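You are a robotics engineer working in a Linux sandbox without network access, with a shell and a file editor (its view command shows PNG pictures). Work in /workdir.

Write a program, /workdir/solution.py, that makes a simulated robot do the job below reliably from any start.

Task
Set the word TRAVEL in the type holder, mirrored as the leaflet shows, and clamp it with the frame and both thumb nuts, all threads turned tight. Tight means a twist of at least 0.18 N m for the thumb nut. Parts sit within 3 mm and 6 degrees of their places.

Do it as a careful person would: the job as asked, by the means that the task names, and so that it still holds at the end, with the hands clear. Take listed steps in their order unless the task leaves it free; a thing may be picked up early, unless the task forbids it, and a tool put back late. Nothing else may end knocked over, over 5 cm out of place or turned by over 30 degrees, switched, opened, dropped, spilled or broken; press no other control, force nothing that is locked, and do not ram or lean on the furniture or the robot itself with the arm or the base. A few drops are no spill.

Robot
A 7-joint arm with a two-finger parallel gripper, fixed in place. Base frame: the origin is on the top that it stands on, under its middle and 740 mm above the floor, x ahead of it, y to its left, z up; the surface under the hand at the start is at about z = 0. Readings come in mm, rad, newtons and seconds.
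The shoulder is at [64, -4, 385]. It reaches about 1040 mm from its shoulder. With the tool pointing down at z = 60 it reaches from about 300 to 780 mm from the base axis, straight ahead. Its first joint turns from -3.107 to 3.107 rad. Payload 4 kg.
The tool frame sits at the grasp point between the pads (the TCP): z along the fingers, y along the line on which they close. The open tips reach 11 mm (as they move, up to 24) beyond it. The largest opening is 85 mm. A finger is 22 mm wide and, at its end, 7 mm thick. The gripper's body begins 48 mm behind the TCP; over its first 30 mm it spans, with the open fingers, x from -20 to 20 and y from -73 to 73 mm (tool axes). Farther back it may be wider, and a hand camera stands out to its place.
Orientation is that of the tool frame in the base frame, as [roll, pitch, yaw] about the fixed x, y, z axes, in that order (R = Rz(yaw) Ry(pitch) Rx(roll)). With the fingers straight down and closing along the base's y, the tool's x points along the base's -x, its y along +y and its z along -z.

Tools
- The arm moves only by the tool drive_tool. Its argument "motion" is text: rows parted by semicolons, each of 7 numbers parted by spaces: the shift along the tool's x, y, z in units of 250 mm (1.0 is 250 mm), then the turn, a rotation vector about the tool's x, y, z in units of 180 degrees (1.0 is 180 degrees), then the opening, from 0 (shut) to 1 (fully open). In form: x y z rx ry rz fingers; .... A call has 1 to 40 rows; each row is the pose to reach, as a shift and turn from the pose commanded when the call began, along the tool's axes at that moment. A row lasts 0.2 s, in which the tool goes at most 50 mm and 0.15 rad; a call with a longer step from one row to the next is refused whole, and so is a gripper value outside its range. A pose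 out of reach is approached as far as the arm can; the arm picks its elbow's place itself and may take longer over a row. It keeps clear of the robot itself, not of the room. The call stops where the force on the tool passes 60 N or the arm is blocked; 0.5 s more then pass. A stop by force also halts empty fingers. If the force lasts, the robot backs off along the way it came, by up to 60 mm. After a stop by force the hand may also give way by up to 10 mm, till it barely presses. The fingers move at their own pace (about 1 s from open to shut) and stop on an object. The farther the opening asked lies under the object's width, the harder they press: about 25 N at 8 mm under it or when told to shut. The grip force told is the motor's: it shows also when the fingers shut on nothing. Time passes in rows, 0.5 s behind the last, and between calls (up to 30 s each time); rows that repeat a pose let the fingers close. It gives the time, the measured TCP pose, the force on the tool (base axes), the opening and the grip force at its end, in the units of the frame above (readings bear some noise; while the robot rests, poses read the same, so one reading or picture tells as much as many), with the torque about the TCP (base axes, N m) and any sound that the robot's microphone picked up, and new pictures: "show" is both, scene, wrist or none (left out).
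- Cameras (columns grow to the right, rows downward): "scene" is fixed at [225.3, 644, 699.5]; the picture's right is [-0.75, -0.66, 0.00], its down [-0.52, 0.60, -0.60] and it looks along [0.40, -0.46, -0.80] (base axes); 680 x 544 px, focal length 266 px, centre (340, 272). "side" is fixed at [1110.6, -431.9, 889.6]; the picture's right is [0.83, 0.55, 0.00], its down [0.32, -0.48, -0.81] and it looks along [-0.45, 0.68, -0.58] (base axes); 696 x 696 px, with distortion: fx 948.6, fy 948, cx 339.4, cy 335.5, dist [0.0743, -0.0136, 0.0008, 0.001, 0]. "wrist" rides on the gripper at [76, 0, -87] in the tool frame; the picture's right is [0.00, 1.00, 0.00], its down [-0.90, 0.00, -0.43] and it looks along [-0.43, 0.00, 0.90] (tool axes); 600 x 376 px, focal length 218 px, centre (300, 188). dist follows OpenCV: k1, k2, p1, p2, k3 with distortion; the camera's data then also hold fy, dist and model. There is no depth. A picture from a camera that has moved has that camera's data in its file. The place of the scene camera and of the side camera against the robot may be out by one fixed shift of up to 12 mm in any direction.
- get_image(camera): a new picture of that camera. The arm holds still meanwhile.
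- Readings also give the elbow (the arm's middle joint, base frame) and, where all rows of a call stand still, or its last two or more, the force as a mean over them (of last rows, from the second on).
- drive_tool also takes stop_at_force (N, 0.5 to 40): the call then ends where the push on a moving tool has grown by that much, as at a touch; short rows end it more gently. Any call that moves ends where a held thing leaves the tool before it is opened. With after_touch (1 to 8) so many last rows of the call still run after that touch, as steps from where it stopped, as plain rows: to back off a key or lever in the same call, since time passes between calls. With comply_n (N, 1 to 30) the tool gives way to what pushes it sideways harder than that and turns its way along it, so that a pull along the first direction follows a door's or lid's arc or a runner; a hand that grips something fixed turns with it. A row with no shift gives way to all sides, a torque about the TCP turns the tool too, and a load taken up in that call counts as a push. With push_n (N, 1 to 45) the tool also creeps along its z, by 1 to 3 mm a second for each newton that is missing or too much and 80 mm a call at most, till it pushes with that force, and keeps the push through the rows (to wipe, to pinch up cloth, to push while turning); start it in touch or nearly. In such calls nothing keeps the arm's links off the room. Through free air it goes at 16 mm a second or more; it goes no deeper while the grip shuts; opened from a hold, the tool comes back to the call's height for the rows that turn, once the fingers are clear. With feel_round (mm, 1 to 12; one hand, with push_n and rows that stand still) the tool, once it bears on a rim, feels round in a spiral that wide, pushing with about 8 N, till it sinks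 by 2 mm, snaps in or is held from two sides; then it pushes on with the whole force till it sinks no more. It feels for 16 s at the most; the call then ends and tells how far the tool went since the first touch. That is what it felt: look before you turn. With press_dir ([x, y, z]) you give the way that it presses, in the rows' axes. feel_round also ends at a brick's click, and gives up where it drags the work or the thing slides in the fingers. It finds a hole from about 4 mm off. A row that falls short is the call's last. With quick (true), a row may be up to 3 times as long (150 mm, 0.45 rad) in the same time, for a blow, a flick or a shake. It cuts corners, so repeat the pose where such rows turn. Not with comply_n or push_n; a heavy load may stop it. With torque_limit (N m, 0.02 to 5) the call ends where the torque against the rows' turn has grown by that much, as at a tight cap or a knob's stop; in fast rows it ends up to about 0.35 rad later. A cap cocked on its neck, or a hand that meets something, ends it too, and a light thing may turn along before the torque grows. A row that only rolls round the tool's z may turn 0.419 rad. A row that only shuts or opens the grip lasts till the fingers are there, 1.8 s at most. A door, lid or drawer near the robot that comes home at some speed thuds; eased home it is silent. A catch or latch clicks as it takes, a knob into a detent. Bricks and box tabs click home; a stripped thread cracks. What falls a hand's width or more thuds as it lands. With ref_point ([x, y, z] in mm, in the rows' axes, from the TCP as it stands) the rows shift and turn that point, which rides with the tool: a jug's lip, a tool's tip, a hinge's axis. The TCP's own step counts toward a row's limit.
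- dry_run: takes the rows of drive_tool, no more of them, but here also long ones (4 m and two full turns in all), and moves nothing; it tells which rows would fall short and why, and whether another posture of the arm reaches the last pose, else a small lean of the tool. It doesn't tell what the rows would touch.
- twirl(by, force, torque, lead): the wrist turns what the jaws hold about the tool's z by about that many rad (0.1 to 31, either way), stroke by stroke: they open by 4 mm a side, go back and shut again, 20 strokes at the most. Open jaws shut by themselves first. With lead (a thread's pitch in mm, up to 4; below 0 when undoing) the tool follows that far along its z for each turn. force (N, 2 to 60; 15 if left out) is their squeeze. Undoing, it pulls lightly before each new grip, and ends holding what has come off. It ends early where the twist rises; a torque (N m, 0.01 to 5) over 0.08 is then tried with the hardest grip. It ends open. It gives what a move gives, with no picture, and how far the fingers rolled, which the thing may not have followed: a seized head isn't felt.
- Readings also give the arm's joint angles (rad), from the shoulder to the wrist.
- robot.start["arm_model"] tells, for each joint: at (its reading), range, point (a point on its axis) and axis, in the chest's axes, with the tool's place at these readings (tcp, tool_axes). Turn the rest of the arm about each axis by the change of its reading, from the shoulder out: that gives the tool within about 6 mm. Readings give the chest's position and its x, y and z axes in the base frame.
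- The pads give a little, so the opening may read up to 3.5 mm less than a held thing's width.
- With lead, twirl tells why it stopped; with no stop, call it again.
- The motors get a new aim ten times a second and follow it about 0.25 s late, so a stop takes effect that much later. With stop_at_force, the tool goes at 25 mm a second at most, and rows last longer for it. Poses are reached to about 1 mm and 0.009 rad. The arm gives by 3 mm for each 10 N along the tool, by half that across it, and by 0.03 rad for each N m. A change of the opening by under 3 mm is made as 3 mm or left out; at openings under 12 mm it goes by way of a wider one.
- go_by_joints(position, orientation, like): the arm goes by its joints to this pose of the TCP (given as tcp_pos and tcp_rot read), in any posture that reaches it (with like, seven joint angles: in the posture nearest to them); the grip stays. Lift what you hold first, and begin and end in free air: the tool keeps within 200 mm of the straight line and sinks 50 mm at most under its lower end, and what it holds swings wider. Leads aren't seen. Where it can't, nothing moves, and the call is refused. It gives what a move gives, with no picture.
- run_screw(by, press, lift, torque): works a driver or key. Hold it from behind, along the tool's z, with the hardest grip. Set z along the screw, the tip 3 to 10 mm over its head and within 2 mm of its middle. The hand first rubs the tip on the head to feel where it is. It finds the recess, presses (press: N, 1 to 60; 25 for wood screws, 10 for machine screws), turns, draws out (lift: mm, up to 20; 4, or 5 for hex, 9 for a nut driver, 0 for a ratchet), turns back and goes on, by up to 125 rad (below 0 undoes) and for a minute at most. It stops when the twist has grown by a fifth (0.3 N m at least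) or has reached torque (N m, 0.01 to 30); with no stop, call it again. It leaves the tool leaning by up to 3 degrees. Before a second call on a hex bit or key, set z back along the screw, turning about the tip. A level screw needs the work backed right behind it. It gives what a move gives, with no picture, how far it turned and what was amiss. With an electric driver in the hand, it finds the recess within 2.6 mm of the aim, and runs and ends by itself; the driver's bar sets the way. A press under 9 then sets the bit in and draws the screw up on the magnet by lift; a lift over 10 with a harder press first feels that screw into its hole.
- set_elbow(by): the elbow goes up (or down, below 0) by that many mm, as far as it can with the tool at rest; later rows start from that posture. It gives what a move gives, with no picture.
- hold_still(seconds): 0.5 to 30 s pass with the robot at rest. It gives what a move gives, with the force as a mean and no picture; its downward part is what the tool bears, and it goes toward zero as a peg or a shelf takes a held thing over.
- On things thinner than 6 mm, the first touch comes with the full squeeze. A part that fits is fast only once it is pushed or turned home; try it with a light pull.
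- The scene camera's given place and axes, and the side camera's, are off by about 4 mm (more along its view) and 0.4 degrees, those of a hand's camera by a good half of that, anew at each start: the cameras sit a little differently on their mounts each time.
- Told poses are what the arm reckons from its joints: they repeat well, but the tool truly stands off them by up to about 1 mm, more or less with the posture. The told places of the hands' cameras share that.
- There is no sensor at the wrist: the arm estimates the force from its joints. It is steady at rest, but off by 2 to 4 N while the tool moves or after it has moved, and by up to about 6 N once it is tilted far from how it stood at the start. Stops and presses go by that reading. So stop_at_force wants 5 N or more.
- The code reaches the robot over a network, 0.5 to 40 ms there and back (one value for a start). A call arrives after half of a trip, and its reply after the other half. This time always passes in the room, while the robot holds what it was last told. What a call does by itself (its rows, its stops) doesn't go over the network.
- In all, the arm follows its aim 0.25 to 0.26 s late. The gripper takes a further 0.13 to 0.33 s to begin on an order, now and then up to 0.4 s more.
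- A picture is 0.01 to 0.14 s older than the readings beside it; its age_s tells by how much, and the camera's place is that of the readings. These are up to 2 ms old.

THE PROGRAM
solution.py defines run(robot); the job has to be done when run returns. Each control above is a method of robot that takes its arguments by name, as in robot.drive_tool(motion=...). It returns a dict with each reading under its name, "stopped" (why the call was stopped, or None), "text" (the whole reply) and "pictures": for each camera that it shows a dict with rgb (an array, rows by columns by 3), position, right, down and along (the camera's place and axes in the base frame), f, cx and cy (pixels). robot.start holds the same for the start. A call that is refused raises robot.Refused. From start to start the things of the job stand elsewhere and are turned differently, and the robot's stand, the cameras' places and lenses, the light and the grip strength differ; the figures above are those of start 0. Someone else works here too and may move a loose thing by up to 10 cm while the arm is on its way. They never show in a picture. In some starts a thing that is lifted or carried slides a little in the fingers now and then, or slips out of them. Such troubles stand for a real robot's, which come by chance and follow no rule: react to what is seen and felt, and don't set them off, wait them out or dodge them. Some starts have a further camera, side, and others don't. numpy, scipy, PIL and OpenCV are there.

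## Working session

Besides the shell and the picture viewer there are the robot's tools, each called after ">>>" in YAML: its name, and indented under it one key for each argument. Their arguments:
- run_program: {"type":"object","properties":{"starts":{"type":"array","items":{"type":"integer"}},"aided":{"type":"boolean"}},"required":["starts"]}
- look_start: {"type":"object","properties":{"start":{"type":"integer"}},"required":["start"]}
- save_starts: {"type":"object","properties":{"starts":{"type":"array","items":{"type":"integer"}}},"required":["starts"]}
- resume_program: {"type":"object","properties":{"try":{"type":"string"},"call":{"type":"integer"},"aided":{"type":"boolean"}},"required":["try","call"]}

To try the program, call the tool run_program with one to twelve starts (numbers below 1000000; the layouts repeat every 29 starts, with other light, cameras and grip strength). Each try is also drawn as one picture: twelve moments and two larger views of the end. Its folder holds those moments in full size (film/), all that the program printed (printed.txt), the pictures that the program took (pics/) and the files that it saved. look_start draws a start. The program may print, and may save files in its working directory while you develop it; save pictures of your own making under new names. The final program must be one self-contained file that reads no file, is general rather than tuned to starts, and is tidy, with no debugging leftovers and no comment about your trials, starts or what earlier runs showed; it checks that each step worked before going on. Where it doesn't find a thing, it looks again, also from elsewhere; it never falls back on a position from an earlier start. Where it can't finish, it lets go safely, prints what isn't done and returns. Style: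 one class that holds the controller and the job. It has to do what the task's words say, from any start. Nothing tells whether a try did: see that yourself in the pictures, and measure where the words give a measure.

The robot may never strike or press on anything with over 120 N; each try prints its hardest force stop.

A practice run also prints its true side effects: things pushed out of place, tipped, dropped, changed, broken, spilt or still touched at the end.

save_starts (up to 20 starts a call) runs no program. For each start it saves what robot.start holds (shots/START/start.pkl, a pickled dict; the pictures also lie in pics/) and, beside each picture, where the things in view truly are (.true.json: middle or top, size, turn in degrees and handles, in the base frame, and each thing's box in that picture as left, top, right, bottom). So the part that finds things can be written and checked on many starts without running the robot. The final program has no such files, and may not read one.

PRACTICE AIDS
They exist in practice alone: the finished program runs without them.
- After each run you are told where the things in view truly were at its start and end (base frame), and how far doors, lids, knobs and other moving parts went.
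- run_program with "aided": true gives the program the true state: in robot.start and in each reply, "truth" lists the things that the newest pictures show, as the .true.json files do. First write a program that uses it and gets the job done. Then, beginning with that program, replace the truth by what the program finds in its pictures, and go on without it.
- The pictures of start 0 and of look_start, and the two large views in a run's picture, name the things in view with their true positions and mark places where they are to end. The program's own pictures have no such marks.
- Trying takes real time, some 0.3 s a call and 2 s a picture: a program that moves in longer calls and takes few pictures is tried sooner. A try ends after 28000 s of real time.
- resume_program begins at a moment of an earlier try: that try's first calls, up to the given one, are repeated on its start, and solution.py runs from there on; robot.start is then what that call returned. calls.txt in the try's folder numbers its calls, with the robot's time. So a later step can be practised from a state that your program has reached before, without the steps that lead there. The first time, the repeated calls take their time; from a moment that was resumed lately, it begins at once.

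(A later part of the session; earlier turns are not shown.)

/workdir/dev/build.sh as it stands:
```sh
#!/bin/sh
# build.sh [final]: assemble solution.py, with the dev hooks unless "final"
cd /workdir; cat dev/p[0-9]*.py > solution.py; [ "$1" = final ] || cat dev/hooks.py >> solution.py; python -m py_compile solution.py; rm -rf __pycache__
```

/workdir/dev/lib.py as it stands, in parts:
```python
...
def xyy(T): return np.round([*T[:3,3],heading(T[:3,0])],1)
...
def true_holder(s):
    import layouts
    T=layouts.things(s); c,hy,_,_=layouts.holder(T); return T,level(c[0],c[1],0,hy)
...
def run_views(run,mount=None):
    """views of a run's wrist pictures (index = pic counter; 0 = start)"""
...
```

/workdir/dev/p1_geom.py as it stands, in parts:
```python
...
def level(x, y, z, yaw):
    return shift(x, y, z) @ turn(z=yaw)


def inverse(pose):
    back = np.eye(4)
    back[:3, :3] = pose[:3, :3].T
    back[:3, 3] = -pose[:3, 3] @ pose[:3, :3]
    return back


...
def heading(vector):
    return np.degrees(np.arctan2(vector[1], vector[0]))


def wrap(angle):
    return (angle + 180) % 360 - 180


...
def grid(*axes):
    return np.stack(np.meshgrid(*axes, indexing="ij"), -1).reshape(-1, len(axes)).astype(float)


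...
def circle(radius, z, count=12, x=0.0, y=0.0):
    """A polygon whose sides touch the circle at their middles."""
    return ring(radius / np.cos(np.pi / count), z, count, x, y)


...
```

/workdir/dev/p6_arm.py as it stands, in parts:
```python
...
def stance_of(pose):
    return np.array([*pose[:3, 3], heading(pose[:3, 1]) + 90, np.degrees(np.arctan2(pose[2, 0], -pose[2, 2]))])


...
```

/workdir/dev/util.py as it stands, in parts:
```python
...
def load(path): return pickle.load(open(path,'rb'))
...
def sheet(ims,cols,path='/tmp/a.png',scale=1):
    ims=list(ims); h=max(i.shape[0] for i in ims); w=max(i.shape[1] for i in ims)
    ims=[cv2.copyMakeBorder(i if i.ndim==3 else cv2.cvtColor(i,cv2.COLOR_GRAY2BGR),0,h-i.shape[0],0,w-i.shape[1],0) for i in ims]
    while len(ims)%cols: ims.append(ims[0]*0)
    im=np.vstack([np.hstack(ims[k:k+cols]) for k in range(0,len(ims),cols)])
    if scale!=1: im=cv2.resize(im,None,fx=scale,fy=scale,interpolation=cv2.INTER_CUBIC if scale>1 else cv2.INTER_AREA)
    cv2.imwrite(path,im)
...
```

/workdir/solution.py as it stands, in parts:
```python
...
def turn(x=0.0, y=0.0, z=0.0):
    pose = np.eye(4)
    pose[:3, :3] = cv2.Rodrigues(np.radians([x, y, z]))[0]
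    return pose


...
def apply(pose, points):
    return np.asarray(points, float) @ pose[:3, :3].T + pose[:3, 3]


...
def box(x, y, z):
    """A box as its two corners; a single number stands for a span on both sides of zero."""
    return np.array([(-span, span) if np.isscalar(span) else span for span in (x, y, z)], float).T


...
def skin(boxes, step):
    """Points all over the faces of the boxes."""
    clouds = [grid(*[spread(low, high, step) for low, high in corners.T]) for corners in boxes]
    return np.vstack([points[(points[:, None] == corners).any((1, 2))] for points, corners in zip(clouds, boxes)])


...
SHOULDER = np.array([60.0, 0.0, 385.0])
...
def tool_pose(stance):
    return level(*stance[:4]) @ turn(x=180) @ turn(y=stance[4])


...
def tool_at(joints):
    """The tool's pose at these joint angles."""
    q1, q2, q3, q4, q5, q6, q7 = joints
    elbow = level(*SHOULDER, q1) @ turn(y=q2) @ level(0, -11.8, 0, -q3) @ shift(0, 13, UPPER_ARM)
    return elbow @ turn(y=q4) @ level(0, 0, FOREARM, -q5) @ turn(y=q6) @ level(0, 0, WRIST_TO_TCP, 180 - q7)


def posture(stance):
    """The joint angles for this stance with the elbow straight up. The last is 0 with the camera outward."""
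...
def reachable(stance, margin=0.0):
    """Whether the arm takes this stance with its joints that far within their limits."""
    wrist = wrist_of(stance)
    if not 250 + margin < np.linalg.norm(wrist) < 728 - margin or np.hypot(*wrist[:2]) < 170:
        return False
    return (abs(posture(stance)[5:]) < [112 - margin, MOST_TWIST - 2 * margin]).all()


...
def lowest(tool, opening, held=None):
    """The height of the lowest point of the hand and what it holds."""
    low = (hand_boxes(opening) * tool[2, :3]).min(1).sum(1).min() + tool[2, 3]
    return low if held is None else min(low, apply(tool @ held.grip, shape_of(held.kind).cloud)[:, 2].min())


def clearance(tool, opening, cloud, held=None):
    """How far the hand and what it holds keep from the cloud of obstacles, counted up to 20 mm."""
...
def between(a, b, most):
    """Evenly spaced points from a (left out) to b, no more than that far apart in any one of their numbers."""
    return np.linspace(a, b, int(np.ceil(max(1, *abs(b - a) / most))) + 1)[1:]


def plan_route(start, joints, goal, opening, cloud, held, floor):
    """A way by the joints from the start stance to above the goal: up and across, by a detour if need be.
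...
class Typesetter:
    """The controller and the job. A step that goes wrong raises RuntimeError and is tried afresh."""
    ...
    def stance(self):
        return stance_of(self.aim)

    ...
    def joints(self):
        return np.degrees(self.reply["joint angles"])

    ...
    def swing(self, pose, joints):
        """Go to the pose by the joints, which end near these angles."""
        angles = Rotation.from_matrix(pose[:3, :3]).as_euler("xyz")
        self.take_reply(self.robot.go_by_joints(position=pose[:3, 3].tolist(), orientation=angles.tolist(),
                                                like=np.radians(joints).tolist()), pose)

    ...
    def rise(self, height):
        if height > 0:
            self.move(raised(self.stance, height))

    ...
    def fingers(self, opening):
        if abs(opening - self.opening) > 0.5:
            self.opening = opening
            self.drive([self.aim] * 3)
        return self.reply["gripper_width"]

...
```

View /tmp/o.png

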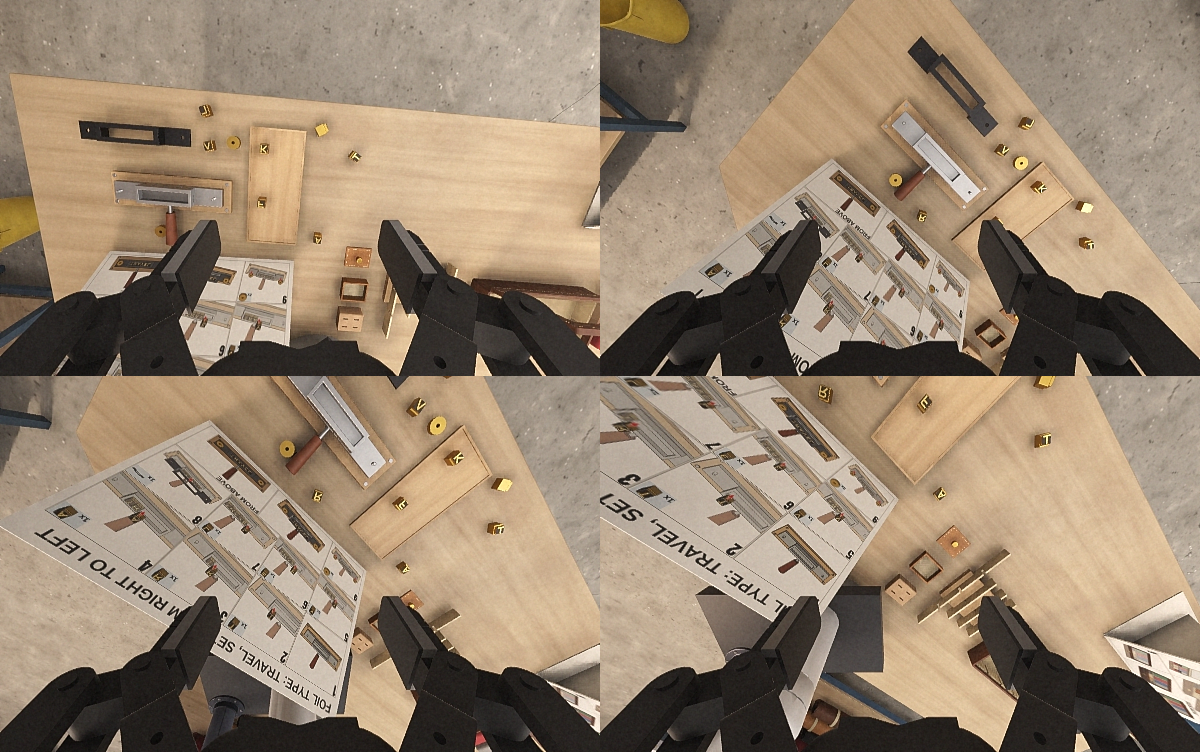

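View /tmp/a.png

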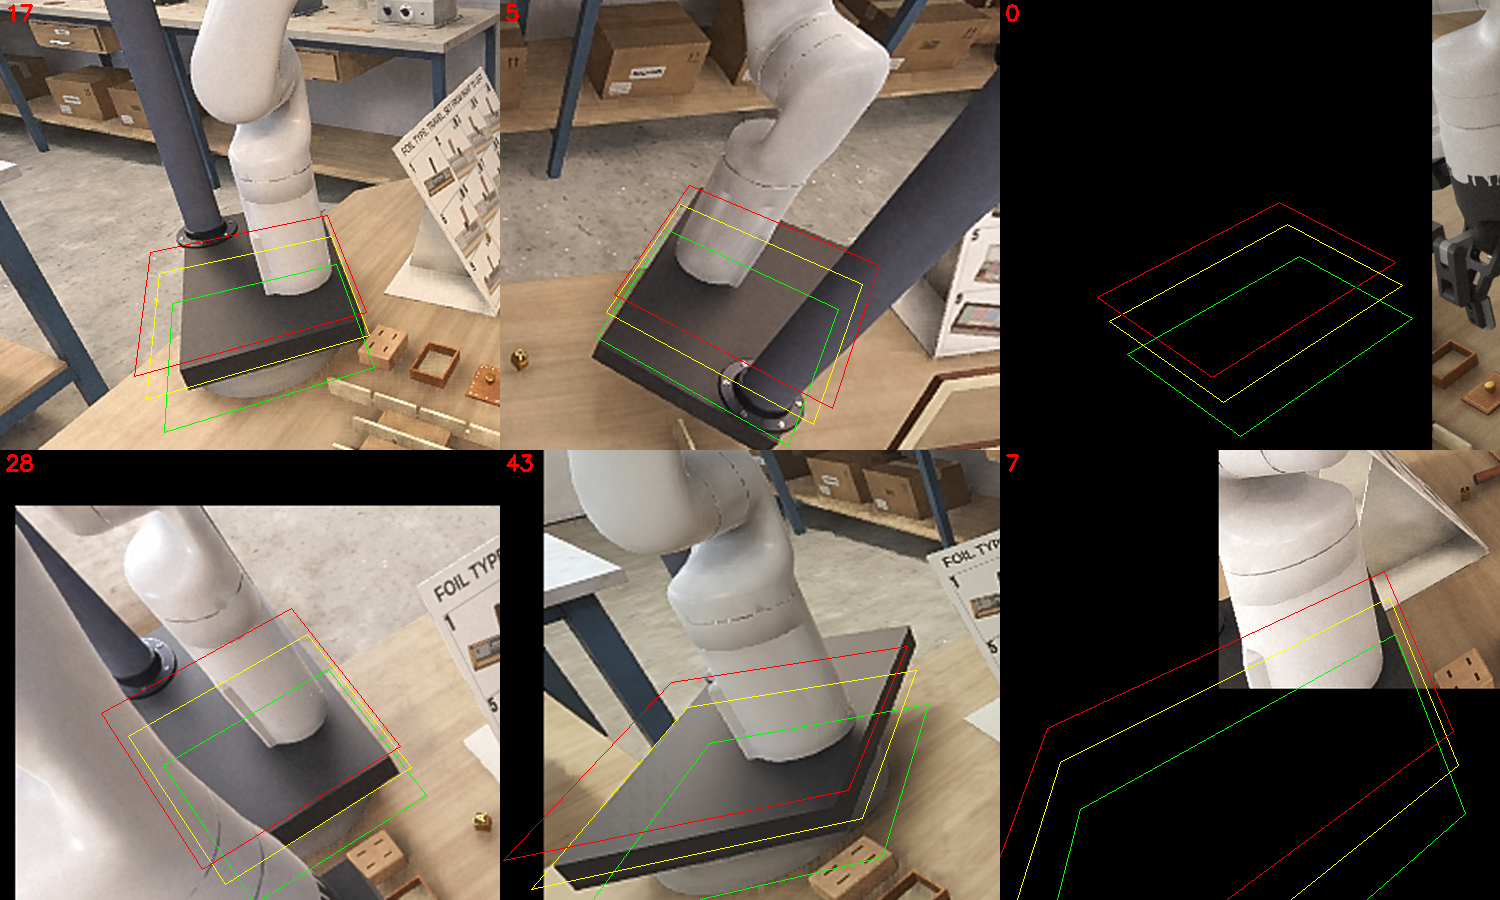

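```bash
cd /workdir && cat > /tmp/t.py <<'E'
exec(open('/workdir/dev/lib.py').read())
pts={17:((0,0),[(181,368),(363,314),(325,218),(185,240),(208,235)]),5:((500,0),[(593,355),(700,190),(762,398),(598,345)]),28:((0,450),[(400,762),(145,665)]),43:((500,450),[(556,865),(842,795),(910,628)])}
for s,(o,P) in pts.items():
    f=f'/workdir/shots/{s}/pics/000_scene.png'
    j=json.load(open(f[:-3]+'json'))
    R=np.stack([j[n] for n in ('right','down','along')],1)
    l=(np.array([0,0,100.])-j['position'])@R; c=np.array([j['cx'],j['cy']])+j['f']*l[:2]/l[2]
    k=2.0*266/j['f']*np.linalg.norm(np.array(j['position'])-[0,0,100])/800
    for p in P:
        u=(np.array(p)-o-[250,280])/k+c; d=R@np.r_[(u-[j['cx'],j['cy']])/j['f'],1]
        print(s,p,(j['position']+d*(100-j['position'][2])/d[2]).round())
import layouts
for s in layouts.STARTS:
    T,H=true_holder(s)
    L=[(round(np.hypot(x['centre'][0]-60,x['centre'][1])),x['name'][7:8],np.round(x['centre'][:2]).tolist()) for x in T if 'sort' in x['name'] or 'nut' in x['name']]
    print(s,xyy(H),min(L))
E
python /tmp/t.py
```

```text
17 (181, 368) [ -83. -138.  100.]
17 (363, 314) [ 126. -131.  100.]
17 (325, 218) [125. 124. 100.]
17 (185, 240) [-84. 145. 100.]
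17 (208, 235) [-51. 146. 100.]
5 (593, 355) [112. 228. 100.]
5 (700, 190) [ 114. -129.  100.]
5 (762, 398) [-64. 164. 100.]
5 (598, 345) [113. 212. 100.]
28 (400, 762) [ 118. -148.  100.]
28 (145, 665) [-57. 164. 100.]
43 (556, 865) [ -83. -149.  100.]
43 (842, 795) [ 126. -135.  100.]
43 (910, 628) [123. 182. 100.]
0 [455. 500.   0.  90.] (322, 'r', [326.0, 181.0])
1 [569.2 -73.6   0.   45. ] (336, 'a', [291.0, -244.0])
2 [604.5 -38.2   0.   45. ] (428, 't', [402.0, -257.0])
3 [455. 500.   0.  90.] (382, 'v', [401.0, 173.0])
4 [569.2 -73.6   0.   45. ] (280, 'l', [275.0, -179.0])
5 [392.4 527.5   0.   45. ] (279, 'r', [203.0, 239.0])
6 [639.9  -2.9   0.   45. ] (262, 'l', [318.0, -45.0])
7 [455. 400.   0.  90.] (417, 'e', [382.0, 265.0])
8 [675.2  32.5   0.   45. ] (392, 'v', [430.0, -130.0])
9 [455. 400.   0.  90.] (386, 'l', [436.0, 88.0])
10 [455. 400.   0.  90.] (416, 'l', [475.0, 29.0])
11 [455. 500.   0.  90.] (396, 'a', [409.0, 187.0])
12 [675.2  32.5   0.   45. ] (448, 'r', [508.0, 2.0])
13 [455. 500.   0.  90.] (424, 'l', [399.0, 254.0])
15 [ 533.8 -108.9    0.    45. ] (291, 'v', [256.0, -215.0])
16 [ 533.8 -108.9    0.    45. ] (389, 'a', [438.0, -93.0])
17 [604.5 -38.2   0.   45. ] (355, 'r', [368.0, -177.0])
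18 [569.2 -73.6   0.   45. ] (272, 't', [270.0, -173.0])
19 [604.5 -38.2   0.   45. ] (246, 'a', [254.0, -152.0])
20 [455. 500.   0.  90.] (449, 'e', [464.0, 197.0])
21 [ 533.8 -108.9    0.    45. ] (318, 'e', [359.0, -107.0])
22 [639.9  -2.9   0.   45. ] (338, 'r', [365.0, -146.0])
23 [569.2 -73.6   0.   45. ] (229, 'r', [234.0, -149.0])
24 [455. 500.   0.  90.] (448, 'v', [400.0, 292.0])
25 [639.9  -2.9   0.   45. ] (378, 'l', [345.0, -248.0])
26 [604.5 -38.2   0.   45. ] (308, 'e', [352.0, -97.0])
27 [639.9  -2.9   0.   45. ] (411, 'a', [403.0, -227.0])
28 [ 450. -455.    0.    0.] (242, 'a', [172.0, -214.0])
43 [604.5 -38.2   0.   45. ] (388, 't', [366.0, -238.0])
```

```bash
cd /workdir && cat > dev/exp_refuse.txt <<'E'

import pickle
def run(robot):
    J=Typesetter(robot); rng=np.random.default_rng(int(robot.start['tcp_pos'][0])); out=[]
    J.rise(380-J.stance[2]); J.fingers(40)
    BODY=skin([box((-90,130),(-150,210),(60,100))],12)
    def go(s):
        r=plan_route(J.stance,J.joints,s,40,BODY,None,45)
        if r is None: return
        postures,end=r
        passes=[q for a,b in zip([J.joints,*postures],postures) if abs(b-a).max()>0.3 for q in between(a,b,[45]*6+[360])]
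        for i,q in enumerate(passes):
            q0=J.joints
            try:
                J.swing(tool_at(q) if i<len(passes)-1 else tool_pose(end),q); out.append((q0,q,J.joints,None))
            except robot.Refused as e:
                out.append((q0,q,None,str(e))); return
            except RuntimeError as e:
                out.append((q0,q,J.joints,str(e))); return
    go(np.array([500,-100,360,0,0.]))
    n=0
    while n<130:
        r=rng.uniform(170,430) if n%4 else rng.uniform(430,800); b=rng.uniform(-75,-15)
        s=np.r_[(SHOULDER+apply(turn(z=b),[r,0,0]))[:2],rng.choice([75,75,120,250]),rng.uniform(-180,180),rng.choice([0,rng.uniform(-45,55),rng.uniform(-45,55)])]
        if reachable(s) and abs(posture(s)[6]-J.joints[6])<70 and clearance(tool_pose(s),40,BODY)>8 and lowest(tool_pose(s),40)>45 and posture(s)[0]<25:
            go(s); n+=1; pickle.dump(out,open('out.pkl','wb'))
    print(len(out),sum(o[3] is not None for o in out))
E
cat dev/p[0-9]*.py dev/exp_refuse.txt > solution.py
```

```text
(no output)
```

>>> run_program:
  starts: [5,20]
  aided: true

```text
start 5: the program ran to its end; ended at 544 s after 222 calls; force stops 0; side effects: none; picture: runs/020_start5/film.png
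truly, at the start (base frame, mm): letter t sort middle [215.0, 450.0, 18.0], turned -30.0 degrees; letter r sort middle [203.0, 239.0, 12.0], turned -109.0 degrees; letter a sort middle [395.0, 431.0, 12.0], turned -161.0 degrees; letter v sort middle [275.0, 566.0, 12.0], turned 113.0 degrees; letter e sort middle [65.0, 480.0, 12.0], turned 104.0 degrees; letter l sort middle [444.0, 380.0, 12.0], turned -53.0 degrees; clamp frame middle [542.0, 519.0, 13.0], turned 14.0 degrees; thumb nut middle [664.0, 617.0, 7.0], turned -36.0 degrees; thumb nut middle [372.0, 603.0, 7.0], turned 166.0 degrees; letter f sort middle [255.0, 394.0, 18.0], turned 45.0 degrees; letter k sort middle [334.0, 315.0, 18.0], turned 45.0 degrees; type board middle [258.0, 357.0, 5.0], turned 45.0 degrees; leaflet middle [200.0, 703.0, 133.0], turned 39.0 degrees; knobbed cover middle [14.0, 318.0, 9.0], turned -135.0 degrees
truly, at the end (base frame, mm): letter t sort middle [215.0, 450.0, 18.0], turned -30.0 degrees; letter r sort middle [203.0, 239.0, 12.0], turned -109.0 degrees; letter a sort middle [395.0, 431.0, 12.0], turned -161.0 degrees; letter v sort middle [275.0, 566.0, 12.0], turned 113.0 degrees; letter e sort middle [65.0, 480.0, 12.0], turned 104.0 degrees; letter l sort middle [444.0, 380.0, 12.0], turned -53.0 degrees; clamp frame middle [542.0, 519.0, 13.0], turned 14.0 degrees; thumb nut middle [664.0, 617.0, 7.0], turned -36.0 degrees; thumb nut middle [372.0, 603.0, 7.0], turned 166.0 degrees
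220 0

start 20: the program ran to its end; ended at 351 s after 175 calls; force stops 70, the hardest at 104 N; side effects: jewel leaflet on the floor; jewel leaflet was pushed out of place; jewel leaflet was dropped, not set down; picture: runs/020_start20/film.png
truly, at the start (base frame, mm): letter t sort middle [358.0, 399.0, 12.0], turned 132.0 degrees; letter r sort middle [632.0, 378.0, 12.0], turned -5.0 degrees; letter a sort middle [510.0, 392.0, 12.0], turned 9.0 degrees; letter v sort middle [577.0, 165.0, 12.0], turned 131.0 degrees; letter e sort middle [464.0, 197.0, 12.0], turned -155.0 degrees; letter l sort middle [534.0, 163.0, 12.0], turned 58.0 degrees; clamp frame middle [580.0, 510.0, 13.0], turned 92.0 degrees; thumb nut middle [427.0, 687.0, 7.0], turned -56.0 degrees; thumb nut middle [497.0, 653.0, 7.0], turned -56.0 degrees; knobbed cover middle [335.0, 85.0, 9.0], turned -90.0 degrees; type board middle [480.0, 285.0, 5.0], turned 90.0 degrees; letter k sort middle [564.0, 309.0, 18.0], turned 90.0 degrees; letter f sort middle [452.0, 309.0, 18.0], turned 90.0 degrees; long divider middle [275.0, -5.0, 19.0], turned 0.0 degrees; cross divider middle [275.0, -45.0, 19.0], turned 0.0 degrees; stud box middle [255.0, 85.0, 10.0], turned -90.0 degrees
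truly, at the end (base frame, mm): letter t sort middle [358.0, 399.0, 12.0], turned 132.0 degrees; letter r sort middle [632.0, 378.0, 12.0], turned -5.0 degrees; letter a sort middle [510.0, 392.0, 12.0], turned 9.0 degrees; letter v sort middle [577.0, 165.0, 12.0], turned 131.0 degrees; letter e sort middle [464.0, 197.0, 12.0], turned -155.0 degrees; letter l sort middle [534.0, 163.0, 12.0], turned 58.0 degrees; clamp frame middle [580.0, 510.0, 13.0], turned 92.0 degrees; thumb nut middle [427.0, 687.0, 7.0], turned -56.0 degrees; thumb nut middle [497.0, 653.0, 7.0], turned -56.0 degrees; cross divider middle [275.0, -125.0, 19.0], turned 0.0 degrees; cross divider middle [275.0, -85.0, 19.0], turned 0.0 degrees; divider rest middle [275.0, -65.0, 7.0], turned -90.0 degrees; cross divider middle [275.0, -45.0, 19.0], turned 0.0 degrees; long divider middle [275.0, -5.0, 19.0], turned 0.0 degrees; knobbed cover middle [335.0, 85.0, 9.0], turned -90.0 degrees; stud box middle [255.0, 85.0, 10.0], turned -90.0 degrees
173 93
```

```bash
cd /workdir && sh dev/build.sh
cat > /tmp/t.py <<'E'
exec(open('/workdir/dev/lib.py').read())
out=pickle.load(open('runs/020_start20/out.pkl','rb'))
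print(Counter(o[3][:40] if o[3] else None for o in out))
for i,o in enumerate(out):
    if o[3] and o[2] is None: print(i,o[0].round(),o[1].round(),stance_of(tool_at(o[1])).round())
for s in (5,):
    out=pickle.load(open(f'runs/020_start{s}/out.pkl','rb'))
    d=np.array([o[2]-o[1] for o in out]); print(np.percentile(abs(d),[50,90,99,100],axis=0).round(1))
import layouts
for s in layouts.STARTS:
    T,H=true_holder(s); S=set()
    for x in T:
        if not any(k in x['name'] for k in ('sort','nut','frame','type board','cover','divider','stud','ring')) and x['name']!='leaflet':
            c=apply(inverse(H),x['centre']); S.add((x['name'],*c.round().tolist(),*np.round(x['size']).tolist(),round(wrap(x['yaw']-heading(H[:3,0])))))
    print(s,*sorted(S))
E
python /tmp/t.py | cut -c1-260
```

```text
Counter({None: 80, 'the arm was the force on the tool passed': 70, 'the arm was the arm was blocked (hand on': 16, 'the arm was the arm was blocked; the com': 5, 'the arm was the held thing left the tool': 2})
[[ 0.7  0.1  1.1  0.1  1.   0.2  0.9]
 [ 2.   0.2  3.1  0.3  3.6  0.7  3.7]
 [ 3.5  0.3  4.6  0.5  9.4  2.1  9.3]
 [ 4.2  0.4  4.7  0.6 13.3  2.3 13.1]]
0
1
2
3
4
5
6
7
8
9
10
11
12
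13
15
16
17
18
19
20
21
22
23
24 ('cufflink pad', -415.0, 280.0, 13.0, 58.0, 49.0, 26.0, -180)
25
26
27
28
43
```

View /workdir/runs/020_start20/film.png

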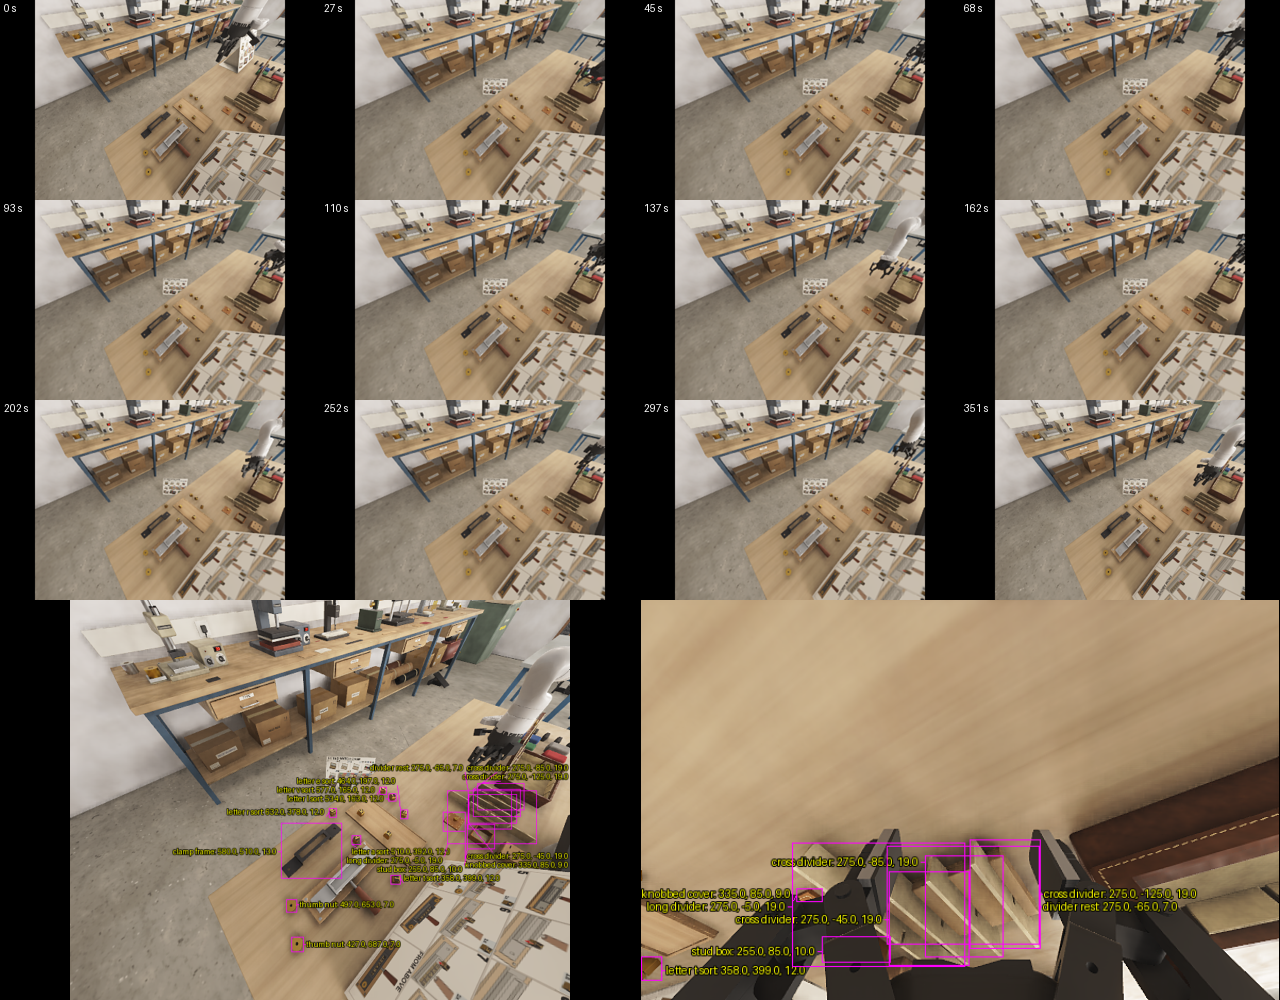

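```bash
cd /workdir && cat > /tmp/t.py <<'E'
exec(open('/workdir/dev/lib.py').read())
import layouts
ims=[]
for s in (20,0,7,1,17,15,8,5,28):
    T,H=true_holder(s)
    if s==17: H=level(639.9,-2.9,0,45)
    f=f'/workdir/shots/{s}/pics/000_scene.png'
    j=json.load(open(f[:-3]+'json')); im=cv2.imread(f)
    R=np.stack([j[n] for n in ('right','down','along')],1)
    xs,ys=np.arange(-1100,400,3.),np.arange(450,-450,-3.)
    P=apply(H,grid(xs,ys,[0])); l=(P-j['position'])@R; u=np.array([j['cx'],j['cy']])+j['f']*l[:,:2]/np.maximum(l[:,2:],1)
    u=u.reshape(len(xs),len(ys),2).transpose(1,0,2).astype(np.float32)
    o=cv2.remap(im,u[...,0],u[...,1],cv2.INTER_LINEAR)
    for X in (-600,-800,-400): cv2.line(o,(int((X+1100)/3),0),(int((X+1100)/3),299),(0,0,255) if X==-600 else (0,255,0),1)
    cv2.line(o,(0,150),(499,150),(0,255,0),1)
    b=apply(inverse(H),[60,0,0]); cv2.circle(o,(int((b[0]+1100)/3),int((450-b[1])/3)),5,(255,0,0),-1)
    cv2.putText(o,str(s),(5,20),0,.7,(0,0,255),2); ims.append(o)
sheet(ims,3)
E
python /tmp/t.py
```

```text
(no output)
```

View /tmp/a.png

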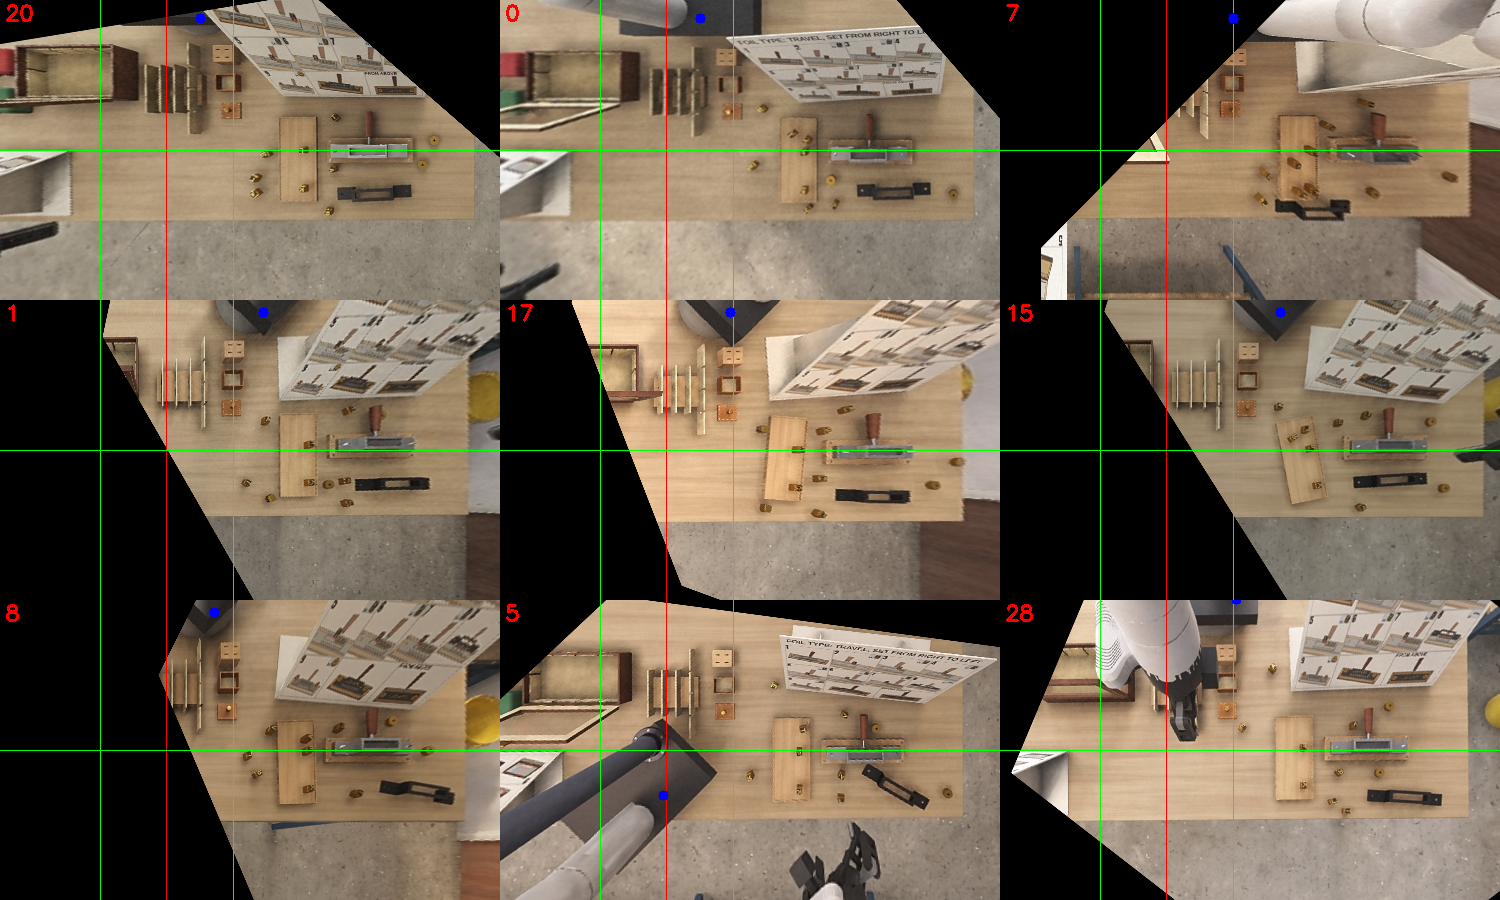

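```bash
cd /workdir && cat > /tmp/t.py <<'E'
exec(open('/workdir/dev/lib.py').read())
for a,b in (([302.7,-172.5,72,-143.3,-45],[365,-228.2,72,21.7,45]),([302.4,-171.6,72,-143.9,-45],[340.4,-242.4,72,6.1,45])):
    a,b=np.array(a),np.array(b); qa,qb=posture(a),posture(b); print(qa,qb)
    for q in np.linspace(qa,qb,5): print('   ',tool_at(q)[:3,3])
V=run_views('runs/019_start5')
for i in range(50,60): print(i,stance_of(V[i].tool).round(),posture(stance_of(V[i].tool)).round())
E
python /tmp/t.py; sed -n 378,392p runs/019_start17/calls.txt
```

```text
[-77.5   59.09   0.   130.13 -75.    41.89  12.64] [-71.8   58.74   0.   127.52  87.22 -44.96   8.86]
    [ 303.87 -172.24   72.  ]
    [ 164.15 -164.17   16.43]
    [ 137.33 -273.81  -16.93]
    [ 253.1 -328.5   -1.7]
    [ 366.14 -227.83   72.  ]
[-77.69  59.18   0.   130.67 -76.09  41.8   13.57] [-76.7   60.71   0.   136.69  67.12 -49.59  22.94]
    [ 303.57 -171.34   72.  ]
    [ 160.33 -145.95   19.35]
    [ 112.26 -232.    -14.83]
    [ 204.46 -297.32   -7.78]
    [ 341.57 -242.12   72.  ]
50 [338. 580.  87. -45.  -0.] [  64.   64.    0.   59.   -0.   57. -109.]
51 [367. 622.  86. -45.  -0.] [  64.   72.    0.   39.   -0.   68. -109.]
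52 [635. 585.  90.  45.  20.] [46. 79.  0. 27.  0. 55. -1.]
53 [568. 574. 100.  45.  10.] [49. 76.  0. 29.  1. 65. -4.]
54 [338. 580.  87. -45.  -0.] [  64.   64.    0.   59.   -0.   57. -109.]
55 [367. 622.  86. -45.  -0.] [  64.   72.    0.   39.   -0.   68. -108.]
56 [-60. 337.  70. -15.   0.] [ 110.   44.    0.  124.    0.   12. -124.]
57 [339. 580.  87. -45.  -0.] [  64.   64.    0.   59.   -0.   57. -109.]
58 [296. 552.  87. -45.  -0.] [  67.   59.    0.   72.   -0.   49. -111.]
59 [-60. 338.  71. -15.   0.] [ 110.   44.    0.  124.    0.   12. -125.]
378 638.0 s go_by_joints
379 638.0 s get_image
380 640.0 s drive_tool
381 642.8 s go_by_joints
382 645.6 s go_by_joints
383 646.6 s drive_tool
384 649.5 s drive_tool
385 651.2 s drive_tool
386 652.5 s drive_tool
387 658.7 s drive_tool
388 659.6 s go_by_joints
389 660.5 s drive_tool
390 666.0 s drive_tool
391 667.1 s drive_tool
392 668.6 s drive_tool
```

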